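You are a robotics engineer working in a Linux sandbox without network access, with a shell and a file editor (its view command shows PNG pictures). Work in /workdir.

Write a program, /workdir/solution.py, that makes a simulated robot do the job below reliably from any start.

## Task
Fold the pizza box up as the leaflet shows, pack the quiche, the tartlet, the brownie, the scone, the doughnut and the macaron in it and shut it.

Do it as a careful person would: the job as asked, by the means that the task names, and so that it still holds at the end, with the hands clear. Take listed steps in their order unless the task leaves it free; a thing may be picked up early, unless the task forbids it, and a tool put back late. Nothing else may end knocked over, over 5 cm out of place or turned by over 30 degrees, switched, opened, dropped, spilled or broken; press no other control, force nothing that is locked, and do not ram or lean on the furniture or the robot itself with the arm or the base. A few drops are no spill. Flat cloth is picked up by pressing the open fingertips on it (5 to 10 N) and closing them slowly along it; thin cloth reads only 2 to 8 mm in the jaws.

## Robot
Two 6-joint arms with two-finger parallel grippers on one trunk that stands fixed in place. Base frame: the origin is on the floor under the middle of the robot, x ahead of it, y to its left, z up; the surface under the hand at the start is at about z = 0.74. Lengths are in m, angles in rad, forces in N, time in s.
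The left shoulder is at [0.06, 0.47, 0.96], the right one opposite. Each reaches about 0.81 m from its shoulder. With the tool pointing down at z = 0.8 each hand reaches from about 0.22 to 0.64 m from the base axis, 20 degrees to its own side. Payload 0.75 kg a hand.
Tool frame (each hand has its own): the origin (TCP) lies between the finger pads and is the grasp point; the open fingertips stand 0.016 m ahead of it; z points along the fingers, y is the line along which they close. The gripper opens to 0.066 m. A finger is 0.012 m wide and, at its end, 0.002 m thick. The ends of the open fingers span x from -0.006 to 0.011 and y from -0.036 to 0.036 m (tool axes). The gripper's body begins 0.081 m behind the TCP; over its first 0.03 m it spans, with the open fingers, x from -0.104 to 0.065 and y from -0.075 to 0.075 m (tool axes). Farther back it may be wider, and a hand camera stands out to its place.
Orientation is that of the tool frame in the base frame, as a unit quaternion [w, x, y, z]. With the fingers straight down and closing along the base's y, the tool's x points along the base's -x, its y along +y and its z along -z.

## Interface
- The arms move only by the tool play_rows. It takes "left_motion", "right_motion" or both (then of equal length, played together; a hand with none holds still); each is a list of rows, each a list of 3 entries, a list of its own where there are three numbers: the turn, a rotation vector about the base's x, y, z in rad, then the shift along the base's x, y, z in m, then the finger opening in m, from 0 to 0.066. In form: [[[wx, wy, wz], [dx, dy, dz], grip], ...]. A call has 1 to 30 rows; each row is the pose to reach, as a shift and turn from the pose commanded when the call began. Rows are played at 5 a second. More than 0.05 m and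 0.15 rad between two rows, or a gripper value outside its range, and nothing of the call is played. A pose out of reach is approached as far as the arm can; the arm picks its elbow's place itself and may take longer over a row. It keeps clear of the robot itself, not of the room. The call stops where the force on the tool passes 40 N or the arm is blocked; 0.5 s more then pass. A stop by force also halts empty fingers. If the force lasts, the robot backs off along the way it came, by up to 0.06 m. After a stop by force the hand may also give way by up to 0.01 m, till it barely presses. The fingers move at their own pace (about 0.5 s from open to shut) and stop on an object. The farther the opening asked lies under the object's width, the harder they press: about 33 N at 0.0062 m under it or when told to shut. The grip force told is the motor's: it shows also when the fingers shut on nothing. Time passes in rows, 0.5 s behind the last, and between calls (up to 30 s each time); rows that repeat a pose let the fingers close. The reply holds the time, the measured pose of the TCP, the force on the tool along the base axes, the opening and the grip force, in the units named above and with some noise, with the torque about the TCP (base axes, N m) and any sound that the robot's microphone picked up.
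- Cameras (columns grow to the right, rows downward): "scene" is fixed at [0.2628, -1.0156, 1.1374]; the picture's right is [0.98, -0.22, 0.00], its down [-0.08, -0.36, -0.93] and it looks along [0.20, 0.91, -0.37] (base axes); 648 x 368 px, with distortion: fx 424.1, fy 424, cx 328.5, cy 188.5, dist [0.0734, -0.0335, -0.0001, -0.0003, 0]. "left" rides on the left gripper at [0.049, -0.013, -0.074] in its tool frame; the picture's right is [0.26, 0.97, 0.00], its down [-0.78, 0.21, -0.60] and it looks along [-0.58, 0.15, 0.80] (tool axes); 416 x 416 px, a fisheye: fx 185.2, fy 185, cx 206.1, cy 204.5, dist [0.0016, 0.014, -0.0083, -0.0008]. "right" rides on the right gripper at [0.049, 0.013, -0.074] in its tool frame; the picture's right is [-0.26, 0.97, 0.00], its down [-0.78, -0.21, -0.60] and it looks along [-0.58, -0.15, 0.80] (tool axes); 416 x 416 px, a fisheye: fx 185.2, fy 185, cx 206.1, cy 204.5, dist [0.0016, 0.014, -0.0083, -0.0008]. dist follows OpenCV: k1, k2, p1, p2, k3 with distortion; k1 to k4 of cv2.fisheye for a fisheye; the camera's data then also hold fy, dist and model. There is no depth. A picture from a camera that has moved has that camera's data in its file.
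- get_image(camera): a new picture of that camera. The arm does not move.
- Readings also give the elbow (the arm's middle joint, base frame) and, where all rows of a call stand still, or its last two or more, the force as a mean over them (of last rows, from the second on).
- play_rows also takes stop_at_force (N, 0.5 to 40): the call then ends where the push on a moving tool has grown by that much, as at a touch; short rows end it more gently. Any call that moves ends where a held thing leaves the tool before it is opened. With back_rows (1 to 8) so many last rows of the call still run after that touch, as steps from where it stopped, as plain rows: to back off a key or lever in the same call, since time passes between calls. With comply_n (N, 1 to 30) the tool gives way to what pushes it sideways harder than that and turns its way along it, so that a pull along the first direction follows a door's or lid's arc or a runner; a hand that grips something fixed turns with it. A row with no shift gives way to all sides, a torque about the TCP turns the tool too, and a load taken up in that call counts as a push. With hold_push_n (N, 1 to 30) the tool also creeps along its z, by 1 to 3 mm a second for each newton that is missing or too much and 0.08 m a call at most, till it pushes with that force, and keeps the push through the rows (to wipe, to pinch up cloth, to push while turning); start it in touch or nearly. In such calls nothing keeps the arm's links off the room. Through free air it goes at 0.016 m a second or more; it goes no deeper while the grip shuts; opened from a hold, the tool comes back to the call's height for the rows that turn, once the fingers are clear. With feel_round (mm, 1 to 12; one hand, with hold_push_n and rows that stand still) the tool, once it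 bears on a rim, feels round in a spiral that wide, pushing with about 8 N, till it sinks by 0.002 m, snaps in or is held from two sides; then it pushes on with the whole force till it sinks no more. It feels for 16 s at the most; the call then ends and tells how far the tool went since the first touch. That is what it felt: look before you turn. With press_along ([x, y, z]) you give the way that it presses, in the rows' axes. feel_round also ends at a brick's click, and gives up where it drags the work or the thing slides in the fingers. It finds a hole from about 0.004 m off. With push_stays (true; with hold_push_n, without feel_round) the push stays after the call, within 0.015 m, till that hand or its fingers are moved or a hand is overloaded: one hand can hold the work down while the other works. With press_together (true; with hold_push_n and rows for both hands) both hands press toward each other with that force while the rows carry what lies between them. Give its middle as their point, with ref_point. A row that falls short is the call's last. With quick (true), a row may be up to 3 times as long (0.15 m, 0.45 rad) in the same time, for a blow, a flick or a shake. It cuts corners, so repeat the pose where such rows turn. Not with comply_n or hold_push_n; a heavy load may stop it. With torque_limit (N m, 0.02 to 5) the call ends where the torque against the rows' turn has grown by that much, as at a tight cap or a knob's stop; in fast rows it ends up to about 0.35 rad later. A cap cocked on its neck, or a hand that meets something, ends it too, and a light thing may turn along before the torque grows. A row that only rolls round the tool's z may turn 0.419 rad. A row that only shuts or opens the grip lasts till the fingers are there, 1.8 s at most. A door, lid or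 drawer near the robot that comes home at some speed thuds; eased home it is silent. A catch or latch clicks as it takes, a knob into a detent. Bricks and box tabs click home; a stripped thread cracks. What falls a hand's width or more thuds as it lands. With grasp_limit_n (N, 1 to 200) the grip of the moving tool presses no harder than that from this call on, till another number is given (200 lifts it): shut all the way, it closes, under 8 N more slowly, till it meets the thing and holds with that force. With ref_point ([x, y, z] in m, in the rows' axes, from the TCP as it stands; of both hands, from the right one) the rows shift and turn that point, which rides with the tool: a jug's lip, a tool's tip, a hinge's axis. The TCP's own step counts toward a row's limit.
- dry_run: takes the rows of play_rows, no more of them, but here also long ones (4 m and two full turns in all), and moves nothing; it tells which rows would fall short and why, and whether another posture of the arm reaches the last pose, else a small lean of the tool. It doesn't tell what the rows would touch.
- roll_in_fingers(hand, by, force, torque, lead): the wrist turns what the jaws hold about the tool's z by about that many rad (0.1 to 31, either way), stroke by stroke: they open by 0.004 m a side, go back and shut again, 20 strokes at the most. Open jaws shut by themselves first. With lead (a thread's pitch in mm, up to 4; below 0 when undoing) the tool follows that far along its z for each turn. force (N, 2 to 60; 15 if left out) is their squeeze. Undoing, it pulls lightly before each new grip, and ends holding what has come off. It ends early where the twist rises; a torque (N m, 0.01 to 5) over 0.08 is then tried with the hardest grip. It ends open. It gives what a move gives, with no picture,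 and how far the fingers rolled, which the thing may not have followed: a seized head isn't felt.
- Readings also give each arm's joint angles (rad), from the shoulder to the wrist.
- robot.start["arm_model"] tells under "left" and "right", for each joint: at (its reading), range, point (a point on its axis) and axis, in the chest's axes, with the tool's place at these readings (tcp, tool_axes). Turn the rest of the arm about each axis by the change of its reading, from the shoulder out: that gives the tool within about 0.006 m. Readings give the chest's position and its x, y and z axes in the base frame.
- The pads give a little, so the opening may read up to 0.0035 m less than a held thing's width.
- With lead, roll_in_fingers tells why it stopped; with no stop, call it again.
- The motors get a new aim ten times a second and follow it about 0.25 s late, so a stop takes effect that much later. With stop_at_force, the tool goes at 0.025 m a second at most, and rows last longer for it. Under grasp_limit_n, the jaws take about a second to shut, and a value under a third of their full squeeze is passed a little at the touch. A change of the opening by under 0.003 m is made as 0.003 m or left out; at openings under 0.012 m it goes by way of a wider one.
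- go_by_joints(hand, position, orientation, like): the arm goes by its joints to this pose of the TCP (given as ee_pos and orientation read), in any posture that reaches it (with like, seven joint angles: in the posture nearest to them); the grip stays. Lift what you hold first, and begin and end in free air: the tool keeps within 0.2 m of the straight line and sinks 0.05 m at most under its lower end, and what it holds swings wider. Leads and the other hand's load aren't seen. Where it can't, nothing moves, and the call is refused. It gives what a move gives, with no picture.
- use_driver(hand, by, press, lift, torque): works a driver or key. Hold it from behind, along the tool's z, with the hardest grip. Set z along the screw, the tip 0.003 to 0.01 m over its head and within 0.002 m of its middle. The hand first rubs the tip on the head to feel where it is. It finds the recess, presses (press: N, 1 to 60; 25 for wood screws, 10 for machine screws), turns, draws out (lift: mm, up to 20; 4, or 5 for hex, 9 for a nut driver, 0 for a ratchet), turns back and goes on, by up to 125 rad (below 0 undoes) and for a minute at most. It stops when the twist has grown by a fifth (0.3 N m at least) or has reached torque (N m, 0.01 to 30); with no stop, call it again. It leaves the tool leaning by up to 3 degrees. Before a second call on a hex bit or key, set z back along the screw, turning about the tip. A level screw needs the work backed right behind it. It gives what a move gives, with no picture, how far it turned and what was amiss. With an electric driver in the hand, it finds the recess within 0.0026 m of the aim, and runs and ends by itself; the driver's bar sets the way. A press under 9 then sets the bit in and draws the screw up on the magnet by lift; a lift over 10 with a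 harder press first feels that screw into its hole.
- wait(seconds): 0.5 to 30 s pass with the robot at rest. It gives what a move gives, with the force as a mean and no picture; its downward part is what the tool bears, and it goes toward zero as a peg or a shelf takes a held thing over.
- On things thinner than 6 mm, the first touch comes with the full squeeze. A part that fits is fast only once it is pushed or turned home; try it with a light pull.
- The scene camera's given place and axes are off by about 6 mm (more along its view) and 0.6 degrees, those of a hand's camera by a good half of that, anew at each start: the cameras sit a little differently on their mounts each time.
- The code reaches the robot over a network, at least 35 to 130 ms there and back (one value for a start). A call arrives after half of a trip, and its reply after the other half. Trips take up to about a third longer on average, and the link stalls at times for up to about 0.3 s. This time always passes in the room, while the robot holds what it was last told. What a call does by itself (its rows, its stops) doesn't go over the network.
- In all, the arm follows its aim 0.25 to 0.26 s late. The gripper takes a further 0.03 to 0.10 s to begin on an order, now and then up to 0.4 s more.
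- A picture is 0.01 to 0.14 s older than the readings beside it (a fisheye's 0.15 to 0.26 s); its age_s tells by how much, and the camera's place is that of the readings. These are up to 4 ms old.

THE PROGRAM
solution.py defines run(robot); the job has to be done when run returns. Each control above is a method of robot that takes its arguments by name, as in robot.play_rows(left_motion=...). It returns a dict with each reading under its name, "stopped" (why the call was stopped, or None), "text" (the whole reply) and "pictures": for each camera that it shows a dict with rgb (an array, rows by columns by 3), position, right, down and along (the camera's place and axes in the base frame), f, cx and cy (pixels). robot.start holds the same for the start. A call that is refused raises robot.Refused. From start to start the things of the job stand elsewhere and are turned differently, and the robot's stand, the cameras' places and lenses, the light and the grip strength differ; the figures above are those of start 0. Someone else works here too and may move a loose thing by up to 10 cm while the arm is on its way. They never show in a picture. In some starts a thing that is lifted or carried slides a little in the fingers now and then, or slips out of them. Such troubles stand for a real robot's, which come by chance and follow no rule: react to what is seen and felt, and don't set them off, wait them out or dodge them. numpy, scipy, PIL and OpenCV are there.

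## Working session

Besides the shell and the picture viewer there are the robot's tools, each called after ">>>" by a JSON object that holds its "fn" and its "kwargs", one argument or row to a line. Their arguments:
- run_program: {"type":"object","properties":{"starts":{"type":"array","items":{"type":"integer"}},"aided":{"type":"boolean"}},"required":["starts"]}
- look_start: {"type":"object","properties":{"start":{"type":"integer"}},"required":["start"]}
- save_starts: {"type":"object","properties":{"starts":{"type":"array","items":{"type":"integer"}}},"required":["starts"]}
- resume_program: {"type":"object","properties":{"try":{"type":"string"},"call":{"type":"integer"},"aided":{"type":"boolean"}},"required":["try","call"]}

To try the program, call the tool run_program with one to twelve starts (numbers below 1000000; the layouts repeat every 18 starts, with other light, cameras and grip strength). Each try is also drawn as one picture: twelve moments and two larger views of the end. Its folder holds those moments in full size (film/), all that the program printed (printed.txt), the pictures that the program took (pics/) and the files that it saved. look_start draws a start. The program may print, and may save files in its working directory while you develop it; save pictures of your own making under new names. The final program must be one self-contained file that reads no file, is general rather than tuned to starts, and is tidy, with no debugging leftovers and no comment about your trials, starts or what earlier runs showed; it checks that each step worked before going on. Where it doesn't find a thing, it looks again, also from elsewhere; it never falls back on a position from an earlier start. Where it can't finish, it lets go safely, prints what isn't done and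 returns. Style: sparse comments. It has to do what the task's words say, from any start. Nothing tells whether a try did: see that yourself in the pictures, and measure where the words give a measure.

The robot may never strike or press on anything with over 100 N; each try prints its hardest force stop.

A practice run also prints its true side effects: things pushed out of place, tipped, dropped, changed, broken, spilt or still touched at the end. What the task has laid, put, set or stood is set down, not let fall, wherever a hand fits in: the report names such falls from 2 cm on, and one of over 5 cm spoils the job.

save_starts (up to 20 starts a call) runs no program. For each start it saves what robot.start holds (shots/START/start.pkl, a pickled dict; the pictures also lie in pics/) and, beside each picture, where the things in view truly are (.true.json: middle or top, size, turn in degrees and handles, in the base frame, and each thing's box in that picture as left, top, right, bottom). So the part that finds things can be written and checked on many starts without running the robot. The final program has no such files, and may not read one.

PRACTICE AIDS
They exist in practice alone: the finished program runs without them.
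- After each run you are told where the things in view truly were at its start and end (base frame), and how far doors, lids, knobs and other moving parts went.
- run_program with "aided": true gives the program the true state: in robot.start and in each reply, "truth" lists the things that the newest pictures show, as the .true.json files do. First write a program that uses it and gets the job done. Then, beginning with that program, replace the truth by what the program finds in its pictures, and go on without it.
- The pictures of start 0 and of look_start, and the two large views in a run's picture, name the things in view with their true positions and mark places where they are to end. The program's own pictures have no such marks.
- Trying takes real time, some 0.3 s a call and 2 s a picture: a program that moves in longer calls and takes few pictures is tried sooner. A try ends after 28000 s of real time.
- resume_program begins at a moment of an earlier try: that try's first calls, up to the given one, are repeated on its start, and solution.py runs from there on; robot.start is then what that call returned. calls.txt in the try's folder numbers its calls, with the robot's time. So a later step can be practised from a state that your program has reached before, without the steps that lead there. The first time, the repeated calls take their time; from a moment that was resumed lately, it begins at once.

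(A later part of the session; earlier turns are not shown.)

```bash
cd /workdir; ls; wc -l src/*.py; cat mk.py; cat lg.sh
```

```text
__pycache__
an1.py
an10.py
an11.py
an12.py
an2.py
an3.py
an4.py
an5.py
an6.py
an7.py
an8.py
an9.py
core.py
dv.py
ed.py
fit0.pkl
fit0.py
fit1.pkl
fit1.py
geo.py
kin.py
lay.py
lg.sh
lib.py
map1.py
mk.py
pics
runs
shots
solution.py
src
start0
t1.py
t10.py
t11.py
t12.py
t13.py
t14.py
t15.py
t16.py
t17.py
t18.py
t19.py
t2.py
t20.py
t21.py
t22.py
t23.py
t24.py
t25.py
t26.py
t27.py
t28.py
t29.py
t3.py
t30.py
t4.py
t5.py
t6.py
t7.py
t8.py
t9.py
v
   282 src/arm.py
   129 src/arm_v1.py
   198 src/arm_v2.py
   169 src/base.py
    85 src/dev.py
    55 src/devlog.py
    11 src/e10.py
    22 src/e11.py
     7 src/e12.py
    23 src/e13.py
    20 src/e14.py
    18 src/e15.py
    24 src/e16.py
     6 src/e17.py
    13 src/e18.py
     9 src/e19.py
     6 src/e20.py
     9 src/e21.py
    26 src/e22.py
    16 src/e23.py
    13 src/e24.py
    13 src/e25.py
    16 src/e26.py
     6 src/e27.py
    16 src/e28.py
    20 src/e29.py
     7 src/e30.py
     6 src/e31.py
    37 src/e32.py
    28 src/e33.py
    37 src/e34.py
    47 src/exp1.py
    45 src/exp2.py
    26 src/exp3.py
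    26 src/exp4.py
    33 src/exp5.py
    29 src/exp6.py
    70 src/exp7.py
    73 src/exp8.py
    25 src/exp9.py
   121 src/f1.py
    75 src/f2.py
     7 src/f3.py
    92 src/f4.py
   113 src/f5.py
   160 src/f6.py
   226 src/fold.py
    62 src/food.py
   332 src/job.py
     7 src/m2.py
    21 src/m3.py
     5 src/main.py
   106 src/model.py
   136 src/pack.py
   454 src/track.py
   273 src/track_v1.py
   395 src/track_v2.py
   263 src/work.py
    25 src/x1.py
  4574 total
#!/usr/bin/env python3
import sys,glob,pickle,base64,py_compile
args=sys.argv[1:]; res=None
if '-r' in args:
    i=args.index('-r'); run,call=args[i+1],int(args[i+2]); del args[i:i+3]
    d=glob.glob(f'/workdir/runs/{run}*')[0]
    first,st=pickle.load(open(d+'/states.pkl','rb'))
    res=base64.b64encode(pickle.dumps((call,st[call]))).decode(); print(d)
src=''.join(open(f'/workdir/src/{n}.py').read() for n in ['base','model','track','food','arm','work','fold','pack','job','devlog','dev']+args)
open('/workdir/solution.py','w').write(src+f'\n\nRESUME = {res!r}\n')
py_compile.compile('/workdir/solution.py',doraise=True)
#!/bin/bash
# lg.sh RUN[_start] [from] [to]
f=$(ls -d runs/$1* | head -1)/log.txt
grep -v "^[0-9]* look . [0-9./]* e([-0-9,]*):$" $f | awk -v a=${2:-0} -v b=${3:-99999} '{ if ($1 ~ /^[0-9]+$/) c=$1; if (c>=a && c<=b) print }' | cut -c1-${W:-150}
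```

```bash
cd /workdir; cat src/work.py src/fold.py src/pack.py
```

```text
PARKED = {h: frame(aim(-EZ, -EX), (0.28, -s * 0.33, 0.98)) for h, s in SIGN.items()}
PITCHES = np.arange(-0.6, 0.61, 0.15)
CORNER = 0.0049 * EX


class Failed(Exception):
    """A step can't be done."""


def leaning(hand, point, tilt, spin=0.0):
    """Tool axes that lean away from the shoulder, with the jaws level and the camera underneath."""
    out = rz(spin) @ unit((point - SHOULDER[hand]) * [1, 1, 0])
    return aim(out * np.sin(tilt) - EZ * np.cos(tilt), -out)


def standing(R, point):
    """The tool pose that has the low edge of its fingertips at `point`."""
    return held(R, point, TIP - CORNER * np.clip(8 * R[2, 0], -1, 1))


class Worker(Body):
    """Looking, choosing postures, holding and shifting the box, and trying again."""

    def __init__(self, robot):
        super().__init__(robot)
        self.unsure, self.board, self.food = {}, None, {}

    def calibrate(self, view):
        if view.hand != 'scene':
            self.world.arrive(view.hand, view.q)
            arm = self.arm[view.hand]
            if min(arm.width, arm.grip) > 0.03 and arm.squeeze < 2:
                self.world.see_fingers(view, arm.width)
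        return view

    def study(self, view, spans=(0, 0.05, 0.13)):
        """Fit the box to a picture, also allowing that it has been moved; false if it isn't seen."""
        world = self.world
        self.calibrate(view)
        world.loosen()
        x, P = world.x, world.P
        best = 0.35, x, P, None
        tried = []  #dev
        for span in spans:
            world.x, world.P = x.copy(), P.copy()
            if span > 0.1:
                world.loosen(0.05, 0.2)
            score, settled = world.fit(view, self.unsure, span)
            tried.append((score, world.expected))  #dev
            score -= 1.5 * span + 0.01 * max(0, world.surprise(x, P) - 8)
            best = max(best, (score, world.x, world.P, settled), key=lambda k: k[0])
            if best[0] > 0.6:
                break
        _, world.x, world.P, settled = best
        doubts = world.doubtful(view) - {*self.unsure, *WALL} if settled is not None and view.hand != 'scene' else ()
        if doubts:
            before, score = (world.x, world.P), world.agreement(view)
            world.x, world.P = world.x.copy(), world.P.copy()
            was = world.angles  #dev
            world.loosen(0.01, 0.02)
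            if world.fit(view, {n: (world.angles[n], 0.3) for n in doubts})[0] < score + 0.05:
                world.x, world.P = before
            print('  doubts', {n: (round(np.degrees(was[n])), round(np.degrees(world.angles[n]))) for n in doubts})  #dev
        looked(self, view, tried, settled)  #dev
        self.unsure = {n: guess for n, guess in self.unsure.items() if n not in (settled or ())}
        return settled is not None

    def look(self, hand):
        """Check that the box is where the move was planned for."""
        before = self.world.get('box')
        if not self.study(self.picture(hand)):
            raise Trouble('the box is not seen')
        if np.abs((self.world.get('box') - before) * (1, 1, 0.12)).max() > 0.025:
            raise Trouble('the box has moved')

    def glance(self, hand, **guesses):
        """See what a move has done to the box."""
        self.world.loosen(0.01, 0.04)
        if not self.study(self.picture(hand)):
            self.survey()

    def expect(self, name, angle, spread=0.3):
        self.unsure[name] = angle, spread
        self.world.set_angle(name, angle, 0.01)

    def vantages(self, hands, point, distance=0.15, lean=0.5):
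        """Poses to look at a point from, the easiest first."""
        poses = [(h, held(leaning(h, point, tilt, spin), point, distance * EZ), abs(tilt - lean) + 0.3 * abs(spin))
                 for h, tilt, spin in product(hands, (0.2, 0.55, 0.9), (0, -0.8, 0.8))]
        rated = [(self.cost(h, [T], margin=0.04, tips=0) + bias, h, T) for h, T, bias in poses]
        return [(h, T) for cost, h, T in sorted(rated, key=lambda k: k[0]) if cost < 3]

    def survey(self):
        """Look at the box from one side after another, till it and the creases last worked on are known."""
        frames, seen = self.world.frames(), False
        name = next(iter(self.unsure), 'base')
        point = apply(frames[name], vec(*np.mean(PANELS[name][3], 0), 0))
        for hand in HANDS:
            self.clear(hand)
        for k, (hand, T) in enumerate(self.vantages(HANDS, point)[:4]):
            self.park(OTHER[hand])
            self.travel(hand, T, OPEN)
            seen |= self.study(self.picture(hand))
            if seen and (k or not self.unsure):
                break
        if not seen:
            for hand in HANDS:
                self.park(hand)
            self.discover([self.picture(c) for c in ('scene', 'right', 'left')])
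        self.unsure = {}

    def discover(self, views):
        """Find the box anywhere before the robot, and the board."""
        world = self.world
        world.forget(world.at['box'], (0.42, -0.18, 0), 0.1)
        world.forget(world.at['box'], world.locate(views, 0.24), (0.02, 0.02, 0.05))
        if sum(self.study(view, (0, 0.08)) for view in views) < 2:
            raise Trouble('the box is not found')
        self.board = find_board(world, views)
        self.obstruct()

    def obstruct(self, *leave):
        """List what the hands have to keep off, besides the box."""
        ring = np.array([(np.cos(a), np.sin(a)) for a in np.arange(8) * np.pi / 4])
        beyond_box = frame(ry(np.pi / 2), (0.6, -0.3, TABLE + 0.1)), np.array([(.1, -.25), (.1, .25), (-.1, .25), (-.1, -.25)])
        self.fixtures = [beyond_box, (self.board if self.food else raised(self.board, 0.026), BOARD)]
        self.fixtures += [(frame(p=p + k * PASTRIES[n][1] * EZ), ring * 0.027)
                          for n, (p, _) in self.food.items() if n not in leave for k in (0.3, 1)]

    def angle(self, *names):
        """The sum of these creases' angles, as seen."""
        if set(names) & set(self.unsure):
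            self.survey()
        return sum(self.world.angles[n] for n in names)

    def attempt(self, what, done, action, tries=12):
        for _ in range(tries):
            try:
                if done():
                    return
                tell(self, f'== {what}')  #dev
                action()
            except Trouble as trouble:
                print(f'{what}: {trouble}')
                self.recover()
        if not done():
            raise Failed(what)

    def recover(self):
        for _ in range(2):
            try:
                return self.survey()
            except Trouble as trouble:
                print(f'looking again: {trouble}')

    def clear(self, hand):
        """Let go and draw back, if the hand is down at the work."""
        arm = self.arm[hand]
        T = arm.pose
        if T[2, 3] < TABLE + 0.07 or self.room(hand, [T], arm.width) < 0.005:
            with suppress(Trouble):
                self.play(hand, [raised(T, 0.002)] * 3, min(OPEN, arm.width + 0.015 * (arm.grip > 0 or arm.width > 0.001)))
            with suppress(Trouble):
                self.play(hand, through([T, backed(T, 0.06), frame(p=(0, -0.02 * SIGN[hand], 0.03)) @ backed(T, 0.06)]))

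    def park(self, hand):
        if np.linalg.norm(self.arm[hand].pose[:3, 3] - PARKED[hand][:3, 3]) > 0.04:
            self.travel(hand, PARKED[hand])

    def choose(self, options, path, bias, margin=0.004, **room):
        """The option (a hand, and more) whose path is easiest and clearest."""
        rated = []
        for option in sorted(options, key=lambda k: bias(*k)):
            if rated and bias(*option) > min(rated)[0]:
                break
            poses = path(*option)
            rated.append((self.cost(option[0], poses, margin=margin, **room) + bias(*option), len(rated), option, poses))
        cost, _, option, poses = min(rated)
        print('  chose', *[np.round(k, 2) if not isinstance(k, str) else k for k in option], f'cost {cost:.2f} strain {strain(option[0], poses):.2f}')  #dev
        if strain(option[0], poses) > 1.3:
            raise Trouble('out of reach')
        return option

    def bear_down(self, hand, T, force):
        self.play(hand, [T] * 4, loads=[wrench(T, -f * EZ) for f in np.linspace(2, force, 4)])
        arm = self.arm[hand]
        higher = apply(arm.pose, TIP)[2] - apply(T, TIP)[2]
        if abs(higher) > 0.003: print(f'  touch {higher * 1e3:.0f}')  #dev
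        if higher < -0.002:
            self.play(hand, [raised(T, max(higher, -0.008))] * 2, loads=wrench(T, -force * EZ))

    def lift_off(self, hand, height=0.08):
        T = self.arm[hand].goal
        self.play(hand, [raised(T, 0.002)] + line(T, raised(T, height)), free=True)

    def pin(self, hand, spots, busy):
        """Hold the box down with a fingertip, away from the poses `busy` of the other hand."""
        others = np.vstack([balls(OTHER[hand], T, OPEN) for T in busy])

        def path(hand, spot, tilt):
            point = apply(self.world.box, (*spot, 0.001))
            T = standing(leaning(hand, point, tilt), point)
            return [raised(T, 0.06), raised(T, 0.006), T]

        def bias(*k):
            return abs(k[2] - 0.3) + 30 * max(0, 0.04 - gap(balls(hand, path(*k)[2], 0), others))

        self.park(OTHER[hand])
        how = self.choose(product([hand], spots, np.arange(0, 0.81, 0.1)), path, bias, width=0)
        self.travel(hand, path(*how)[0], 0.0)
        self.look(hand)
        self.move(hand, path(*how)[1], exact=0.002)
        self.bear_down(hand, path(*how)[2], 15)
        tell(self, 'pinned', hand)  #dev

    def board_edge(self, x, lane):
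        """The board's least y within `lane` of x."""
        corners = apply(self.board, np.c_[BOARD, np.zeros(4)])
        rim = np.vstack([np.linspace(a, b, 20) for a, b in zip(corners, np.roll(corners, 1, 0))])
        return rim[np.abs(rim[:, 0] - x) < lane, 1].min(initial=1.0)

    def put(self, near, far, y, room, heading=0.0):
        """See that the box is between two x, at y but `room` short of the board, and turned to `heading` if it has a wall to turn it by."""
        for _ in range(3):
            x0, y0, yaw = self.world.get('box')
            walls = [n for n in ('side-', 'side+') if self.angle(n) > 1.15]
            x, turn = np.clip(x0, near + 0.005, far - 0.005), heading if walls else yaw
            y1 = min(y, self.board_edge(x, 0.16 + 0.1 * abs(turn)) - room - 0.04 * abs(turn))
            if near - 0.007 < x0 < far + 0.007 and -0.025 < y0 - y1 < 0.02 and abs(yaw - turn) < 0.1:
                return
            stops = [(x0, min(y0, y1), yaw), (x, min(y0, y1), turn), (x, y1, turn)]
            boxes = [frame(rz(a), (x, y, TABLE + CARD / 2)) for x, y, a in stops]
            self.park('left')
            self.pull(walls, boxes) if walls else self.drag(boxes)
            self.world.forget(self.world.at['box'], stops[-1], (0.02, 0.02, 0.1))
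            tell(self, f'put at {np.round(stops[-1], 3)}', 'right')  #dev
            self.glance('right')

    def drag(self, boxes):
        """Slide the flat blank through these poses under a fingertip."""
        self.pin('right', [(np.clip(0.36 - boxes[0][0, 3], -0.02, 0.04), 0)], [PARKED['left']])
        hold = inv(self.world.box) @ self.arm['right'].goal
        poses = through([box @ hold for box in [self.world.box] + boxes], 0.012)
        self.play('right', poses, loads=[wrench(T, -12 * EZ) for T in poses])
        self.lift_off('right')

    def pull(self, walls, boxes):
        """Slide the box through these poses by one of its side walls."""
        def path(hand, wall, c, pitch):
            first, hold = [held(rx(pitch) @ aim(-EZ, c * EY), vec(u if wall == 'side+' else -u, 0, 0.028))
                           for u in (0.0965 + 0.04 * np.cos(self.world.angles[wall]), 0.0965)]
            return [raised(self.world.box @ first, 0.05)] + [box @ hold for box in [self.world.box] + boxes]

        how = self.choose(product(['right'], walls, (-1, 1), PITCHES), path, lambda *k: abs(k[3]), margin=-1)
        self.travel('right', path(*how)[0], 0.04)
        self.look('right')
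        poses = path(*how)[1:]
        self.play('right', [raised(path(*how)[0], -0.02), poses[0]], free=True)
        self.play('right', poses[:1] * 3, 0.0, grasp_limit_n=20)
        self.play('right', through(poses, 0.01, 0.04), free=True)
        self.play('right', poses[-1:] * 3 + line(poses[-1], raised(poses[-1], 0.07)), 0.04)


FLAT = 0.42
LENGTH = {'side': 0.0496, 'wing': 0.0418, 'flap': 0.0416, 'top': 0.0543}
SPOTS = {'side': (0, -0.03, 0.03, -0.06, 0.06), 'wing': (-0.01, -0.04, 0.02), 'flap': (0, -0.03, 0.03), 'top': (0, -0.015, 0.015)}


def along(a):
    return vec(np.cos(a), np.sin(a))


def outward(a):
    return vec(np.sin(a), -np.cos(a))


def finger(F, c, pitch, x, z, roll, w):
    """The tool across the crease F, with the low corner of its inner fingertip at (x, z); c tells which way round it is."""
    R = ry(-roll) @ rx(pitch) @ aim(-EZ, c * EY)
    return F @ held(R, vec(x, 0, z), TIP - np.clip(c * pitch * 10, -1, 1) * CORNER - c * w / 2 * EY)


class Fold:
    """One fingertip holds the card down inside a crease while the other bends the panel beyond it."""

    def __init__(self, job, name, hand, c, pitch, s):
        self.job, self.name, self.hand, self.c, self.pitch, self.s = job, name, hand, c, pitch, s
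        self.arm, self.length, self.floor = job.arm[hand], LENGTH[name.strip('+-')], 0.0
        self.creases = ['top', 'inner'] if name == 'top' else [name]
        self.update()

    def update(self):
        world = self.job.world
        self.F, self.rest = world.crease(self.name, self.s), sum(world.angles[n] for n in self.creases)
        self.flat = self.rest < FLAT
        self.start = np.clip(self.rest, 0, 0.12) if self.flat else self.rest

    def at(self, a, z, roll, w):
        return finger(self.F, self.c, self.pitch, -a, z + self.floor, roll, w)

    def tip(self, w):
        return TIP - self.c * w / 2 * EY

    def bear(self, a, states, force, grips=None, **options):
        """Play (roll, opening) states with the inner fingertip pressing; then take its height as the card's."""
        arm, poses = self.arm, [self.at(a, CARD / 2, *k) for k in states]
        widths = [w for _, w in states]
        loads = [wrench(T, -f * EZ, self.tip(w)) for T, f, w in zip(poses, np.broadcast_to(force, len(poses)), widths)]
        self.job.play(self.hand, poses, widths if grips is None else grips, loads, **options)
        higher = apply(arm.pose, self.tip(arm.width))[2] - apply(poses[-1], self.tip(widths[-1]))[2]
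        self.floor, arm.wanted = np.clip(self.floor + higher, -0.005, 0.005), arm.q

    def inside(self):
        """How far the inner fingertip is from the crease."""
        return -apply(inv(self.F) @ self.arm.pose, self.tip(self.arm.width))[0]

    def plan(self, want, a=None):
        """The inner fingertip's distance from the crease, the angle that can be reached, and (roll, opening) by angle."""
< truncated lines 321-337 >
...t) & (angles - most < 1.05)]
        return a, min(want, *locked, most + np.arccos(max(-1, (0.003 - a * np.cos(most)) / length))), state

    def path(self, want):
        a, end, state = self.plan(want)
        return [self.at(a, 0.06, 0, OPEN)] + [self.at(a, 0, *state(t)) for t in np.linspace(self.start, end, 6)]

    def catch(self, a, w, press):
        """Find the roll at which the outer fingertip skims the table, and shut on the card's edge."""
        job, arm, roll, wide = self.job, self.arm, -0.045, min(OPEN, w + 0.005)
        for _ in range(3):
            job.move(self.hand, self.at(a, 0.009, roll, wide), wide, exact=0.0015)
            self.bear(a, [(roll, wide)] * 3, [1, 4, 6])
            self.bear(a, [(roll, x) for x in (wide, wide, w + 0.002, w, w)], press, [wide] + [0] * 4, grasp_limit_n=6)
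            tell(job, f'catch {roll:.3f} floor {self.floor * 1e3:.1f} (w{w * 1e3:.0f}) a{self.inside() * 1e3:.0f}', self.hand)  #dev
            if arm.squeeze > 3 and arm.width > self.length - 0.003:
                return roll
            roll += 0.015 if self.inside() < a - 0.0025 else -0.015
            self.bear(a, [(roll, x) for x in np.linspace(arm.width + 0.003, wide, 3)], [6, 3, 0])
            job.move(self.hand, self.at(a, 0.03, roll, wide))
            job.look(self.hand)
            self.update()
        raise Trouble('the edge slips from the finger')

    def bend(self, want, hold=0):
        job, hand, arm, press = self.job, self.hand, self.arm, 27
        job.travel(hand, self.at(self.plan(want)[0], 0.035 + 0.03 * np.sin(self.rest), 0, OPEN), OPEN)
        job.look(hand)
        self.update()
        a, end, state = self.plan(want)
        last, w, below = self.start, state(self.start)[1], 0
        if self.flat:
            below = self.catch(a, w, press) - state(last)[0]
            a, end, state = self.plan(want, np.clip(self.inside(), 0.002, a))
        else:
            job.move(hand, self.at(a, 0.008, 0, OPEN), exact=0.0015)
            self.bear(a, [(0, OPEN)] * 3, [1, 4, 6])
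            self.bear(a, [(0, x) for x in (OPEN, w + 0.002, w)], press, [OPEN, w, w - 0.005], grasp_limit_n=6)
        holding = True
        while holding and last < end - 0.01:
            angles = np.linspace(last, min(end, last + 0.55), 7)[1:] if last > 0.3 else np.linspace(last, 0.36, 15)[1:]
            states, last = [(r + below, x) for r, x in map(state, angles)], angles[-1]
            nip = 0.002 if angles[0] - states[0][0] > 0.95 else 0.016 if self.flat else 0.008
            self.expect(last)
            self.bear(a, states, press, [x - nip for _, x in states], grasp_limit_n=20 if last > 1.6 else 12 if self.flat else 9)
            tell(job, f'bend {np.degrees(last):.0f} r{states[-1][0]:.2f} (w{states[-1][1] * 1e3:.0f}) a{self.inside() * 1e3:.0f}', hand)  #dev
            holding = arm.squeeze > 3 or arm.width > states[-1][1] - 0.012
        if not holding:
            self.expect(angles[0])
        elif hold and last > 2.2:
            self.bear(a, states[-1:] * 4, press, states[-1][1] - 0.008)
            tell(job, 'nipped', hand)  #dev
            job.take(job.robot.wait(seconds=hold))
        self.release(max(0, state(last)[0]), last > 1.6)
        job.glance(hand)

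    def expect(self, bent):
        """Where the panel should spring back to."""
        rest, n = max(self.rest, 0.55 * (bent - 0.26)), len(self.creases)
        for name in self.creases:
            self.job.expect(name, rest / n, (0.3 if bent > 0.6 else 0.1) / n)

    def release(self, roll, unroll):
        """Lift the fingertips before the jaws open, so that the inner one doesn't dig into the card."""
        a, w, end = self.inside(), min(OPEN, self.arm.width + 0.003), 0 if unroll else roll
        states = [(0.002, roll, w), (0.005, roll, w)] + list(np.linspace((0.0055, roll, w), (0.0055, end, OPEN), 8))
        away = [self.at(a + 0.006 * end, 0.025, end, OPEN), self.at(a, 0.065, 0, OPEN), self.at(a + 0.05, 0.09, 0, OPEN)]
        away = [self.at(a, 0.009, end, OPEN), away[0]] + through(away)
        self.job.play(self.hand, [self.at(a, *k) for k in states] + away, [k[2] for k in states] + [OPEN] * len(away), free=True)


def on_inner(front, top, inner, r):
    """A point on the outer face of the inner wall, seen along the front crease."""
    return 0.05 * along(front) + 0.007 * along(front + top) + r * along(front + top + inner) + 0.0015 * outward(front + top + inner)


def on_lid(back, lid, r, off=0.0):
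    """A point on the outer face of the lid, or `off` it, seen along the back crease."""
    return 0.05 * along(back) + r * along(back + lid) + (0.0015 + off) * outward(back + lid)


def on_flap(back, lid, flap, r, off=0.0015):
    return on_lid(back, lid, 0.1935, -0.0015) + r * along(back + lid + flap) + off * outward(back + lid + flap)


def jaws(outer, tilt, push=(0, 0), w=OPEN):
    """Both fingertips and their pushes, from the outer one, seen along the front crease."""
    return np.array([outer, outer + w * vec(-np.cos(tilt), np.sin(tilt)), push, (0, 0)])


def straddle(F, c, pitch, state):
    """The tool's pose, opening and load for such a state."""
    outer, inner, *pushes = state
    w = np.linalg.norm(inner - outer)
    T = finger(F, c, pitch, *inner, -np.arctan2(inner[1] - outer[1], outer[0] - inner[0]), w)
    return T, w, sum(wrench(T, F[:3, :3] @ vec(f[0], 0, f[1]), TIP + side * c * w / 2 * EY) for f, side in zip(pushes, (1, -1)))


def raising(top, inner):
    """The outer fingertip scoops up the inner wall's edge, stands the front wall up and creases its top."""
    lean = 0.42

    def scoop(front):
        curl = np.interp(front, [0, 0.37, 0.8], [0, 0.28, 0.33])
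        shape, a = (front, top + curl, inner + curl), front + top + inner + 2 * curl
        edge = on_inner(*shape, 0.0473)
        d = min((edge[1] - 0.002) / np.cos(lean), np.interp(front, [0.1, 0.5], [0.025, 0.019]))
        tip = edge - d * (vec(np.sin(lean), np.cos(lean)) if a < np.pi / 2 - lean else along(a))
        push = outward(a) * np.interp(front, [0, 0.26, 1.2], [0, 1.5, 2.5]) + along(a) * np.interp(front, [0, 0.15, 0.3], [3, 2, 0])
        return jaws(tip, lean, -push)

    def crease(t):
        i = max(inner + 0.2, 0.6 * t)
        return jaws(on_inner(1.55, t, i, 0.028), np.interp(t, [top, 1.2], [lean, 0.3]), -outward(1.55 + t + i) * (3 + 2 * t))

    states = [jaws(scoop(0)[0] + (0.012, z), lean) for z in (0.05, 0.002)]
    return states + [scoop(f) for f in (0, 0.07, 0.17, 0.3, 0.5, 0.75, 1.0, 1.2)] + [crease(t) for t in np.linspace(top + 0.25, max(1.25, top + 0.5), 6)]


def rolling(front0, top0, inner0):
    """One fingertip backs the front wall while the other rolls the inner wall over and down."""
    r = 0.027

    def state(front, top, inner, bend=1.0, back=0.0):
        a = front + top + inner
        tip = on_inner(front, top, inner, r) + back * outward(a)
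        low = np.interp(top + inner, [1.3, 2.2, 3.14], [0.036, 0.03, 0.023])
        d = tip - low * along(front) - 0.0015 * outward(front)
        tilt = np.arctan2(d[1], -d[0])
        push = -outward(a) * bend * 0.12 / r
        backing = -outward(front) * max(0, 0.12 - tip[0] * push[1] + tip[1] * push[0]) / low * (tilt < 0.8)
        return np.array([tip + min(OPEN, np.linalg.norm(d)) * along(-min(tilt, 0.8)), tip, backing, push])

    states = [state(front0, top0, inner0, 0, 0.015)]
    states.insert(0, states[0] + [(0, 0.05), (0, 0.05), (0, 0), (0, 0)])
    states += [state(front0 + k * (1.47 - front0), top0 + 0.15 * k, inner0 + 0.08 * k, 0.5 * k) for k in np.linspace(0, 1, 5)]
    first = min(top0 + inner0 + 0.23, 1.85)
    for both in np.linspace(first + 0.17, 2.55, max(2, round((2.55 - first) / 0.17))):
        top = np.interp(both, [first, 1.9, 3.14], [min(top0 + 0.15, 1.4), 1.4, 1.55])
        states.append(state(np.interp(both, [2, 2.9], [1.47, 1.55]), top, both - top))
    return states


def ear_pose(world, name, c, pitch, roll, angle, up=0.0, returning=False):
    """The pose and opening with one fingertip behind the side wall and the other on its ear."""
    sx, sy = (1 if name[-1] == '+' else -1), (1 if name[0] == 'f' else -1)
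    R = ry(sx * roll) @ rx(pitch) @ aim(-EZ, c * EY)
    side = 1.58 if returning else np.interp(angle, [1.3, 2.0], [world.angles['side' + name[-1]], 1.55])
    u = 0.046 * np.sin(angle) - 0.008 * np.clip(1.8 - angle, 0, 1)
    v = 0.046 * np.cos(angle) + 0.009 - np.interp(angle, [1.6, 2.8], [0, 0.004])
    w = np.clip(u + (0.002 if returning else np.interp(angle, [1.4, 2.0], [0.02, 0.002])), 0.002, OPEN)
    point = vec(sx * (0.0965 + 0.042 * np.cos(side) - u), sy * (0.098 + v), 0.042 * np.sin(side) + u * np.cos(side) + up)
    return world.box @ held(R, point, TIP - 0.016 * EZ - sx * np.sign(R[0, 1]) * w / 2 * EY), w


PACKING = 0.355, 0.375, -0.055, 0.135
PLACES = {name: vec(u, v) for name, (v, u) in zip(PASTRIES, product((-0.058, -0.005, 0.049), (0.036, -0.036)))}
CARRY = TABLE + 0.062


def grasp(point, heading, tilt):
    """The tool round a pastry that stands at `point`, with its fingers pointing down and toward `heading`."""
    out = rz(heading) @ EX
    R = aim(out * np.sin(tilt) - EZ * np.cos(tilt), -out)
    return held(R, point + 0.0115 * EZ, vec(0.003, 0, 0.011))


def carried(T, point):
    return raised(T, CARRY - point[2])


class Packer(Worker):
    """Finding the pastries and setting them in the box with the left hand."""

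    def floor(self, point):
        for T, shape, z in ((self.world.box, PANELS['base'][3], TABLE + CARD), (self.board, BOARD, BOARD_TOP)):
            if beyond(apply(inv(T), [point]), shape)[0] < 0:
                return z
        return TABLE

    def sight(self, view, name, near, span):
        """Note where a pastry stands, if this picture shows it within `span` of `near`."""
        self.food.pop(name, None)
        for span in (span, 0.0):
            score, near, turn = find_pastry(view, self.world.camera(view), name, vec(*near[:2], self.floor(near)), span,
                                            [point for point, _ in self.food.values()])
        spotted(self, name, (score, near, turn))  #dev
        if score > 0.7:
            self.food[name] = near, turn
        return name in self.food

    def find_food(self, names):
        """Look at the board, the box and the table round them, till these pastries are found."""
        board, box = self.board[:3, 3], self.world.box[:3, 3]
        points = [board, box, (board + box) / 2] + [board + 0.13 * rz(a) @ EX for a in (0, 1.57, 3.14)]
        self.park('right')
        for point in points:
            for _, T in self.vantages(['left'], point, 0.21, 0.2)[:1]:
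                self.travel('left', T, OPEN)
                view = self.calibrate(self.picture('left'))
                if point is board:
                    self.board = find_board(self.world, [view])
                if point is box:
                    self.study(view)
                names = [name for name in names if not self.sight(view, name, point, 0.12)]
                self.obstruct()
            if not names:
                return
        raise Trouble('not found: ' + ', '.join(names))

    def in_box(self, name):
        return apply(inv(self.world.box), self.food[name][0])[:2]

    def packed(self, name, slack=0.015):
        if name not in self.food:
            self.find_food([n for n in PASTRIES if n not in self.food])
        return np.linalg.norm(self.in_box(name) - self.place_for(name)) < slack and np.abs(self.in_box(name)).max() < 0.07

    def place_for(self, name):
        """The pastry's place in the box, or the nearest that is free."""
        places = np.array(list(product(np.linspace(-0.036, 0.036, 13), np.linspace(-0.062, 0.052, 39))))
        costs = np.linalg.norm(places - PLACES[name], axis=1)
        for other in set(self.food) - {name}:
            apart = np.linalg.norm((places - self.in_box(other)) * (0.85, 1), axis=1)
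            costs += 20 * (PASTRIES[name][0] + PASTRIES[other][0] + 0.003 - apart).clip(0)
        return places[costs.argmin()]

    def pack(self, name):
        arm, wide = self.arm['left'], 2 * PASTRIES[name][0] + 0.009

        def place():
            return apply(self.world.box, (*self.place_for(name), CARD / 2))

        def setting(hand, spin, tilt):
            T = grasp(place(), self.world.get('box')[2] - np.pi / 2 + spin, tilt)
            return [carried(T, place()), raised(T, 0.025), raised(T, 0.001)]

        def taking(hand, heading, tilt):
            point, turn = self.food[name]
            T = grasp(point, heading + wrap(4 * (turn - heading)) / 4 * (name == 'brownie'), tilt)
            return [carried(T, point), raised(T, 0.025), T]

        self.put(*PACKING)
        self.park('right')
        self.obstruct(name)
        tilts = np.arange(0, 0.76, 0.075)
        to = self.choose(product(['left'], (0, 0.15, 0.3), tilts), setting, lambda hand, spin, tilt: spin + 0.3 * tilt, width=wide, tips=0)
        out = np.arctan2(*(self.food[name][0] - SHOULDER['left'])[1::-1])
        how = self.choose(product(['left'], out + np.arange(-1.2, 1.21, 0.3), tilts), taking,
                          lambda hand, heading, tilt: 0.3 * abs(heading - out) + 8 * (tilt - to[2])**2, tips=0)
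        self.travel('left', taking(*how)[0], OPEN)
        point = self.food[name][0]
        if not self.sight(self.calibrate(self.picture('left')), name, point, 0.0) or np.linalg.norm(self.food[name][0] - point) > 0.025:
            raise Trouble('it has moved')
        (above, _, T), point = taking(*how), self.food.pop(name)[0]
        self.move('left', above)
        self.move('left', T, step=0.015, exact=0.002)
        self.play('left', [T] * 9, 0.0, grasp_limit_n=3.5)
        tell(self, 'gripped', 'left')  #dev
        try:
            self.carry(line(T, above, 0.012) + line(above, setting(*to)[0], 0.025))
            self.look('left')
            self.set_down(*setting(*to)[::2])
        except Trouble:
            for _ in range(3):
                with suppress(Trouble):
                    if arm.grip == 0:
                        self.set_down(above, T)
            raise
        view = self.picture('left')
        self.study(view)
        self.sight(view, name, place(), 0.03)

    def carry(self, poses):
        if self.arm['left'].width > 0.03:
            self.play('left', poses, free=True, carrying=True)
        if self.arm['left'].width <= 0.03:
            raise Trouble('it has slipped from the fingers')

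    def set_down(self, above, T):
        arm = self.arm['left']
        self.carry(through([arm.goal, raised(arm.goal, above[2, 3] - arm.goal[2, 3]), above], 0.02))
        self.carry(line(above, T, 0.012) + [T])
        tell(self, 'set', 'left')  #dev
        self.play('left', [T] * 4 + line(T, raised(above, 0.02), 0.015), min(OPEN, arm.width + 0.009), free=True)

    def pack_all(self):
        for name in PASTRIES:
            self.attempt(name, partial(self.packed, name), partial(self.pack, name), 4)
```

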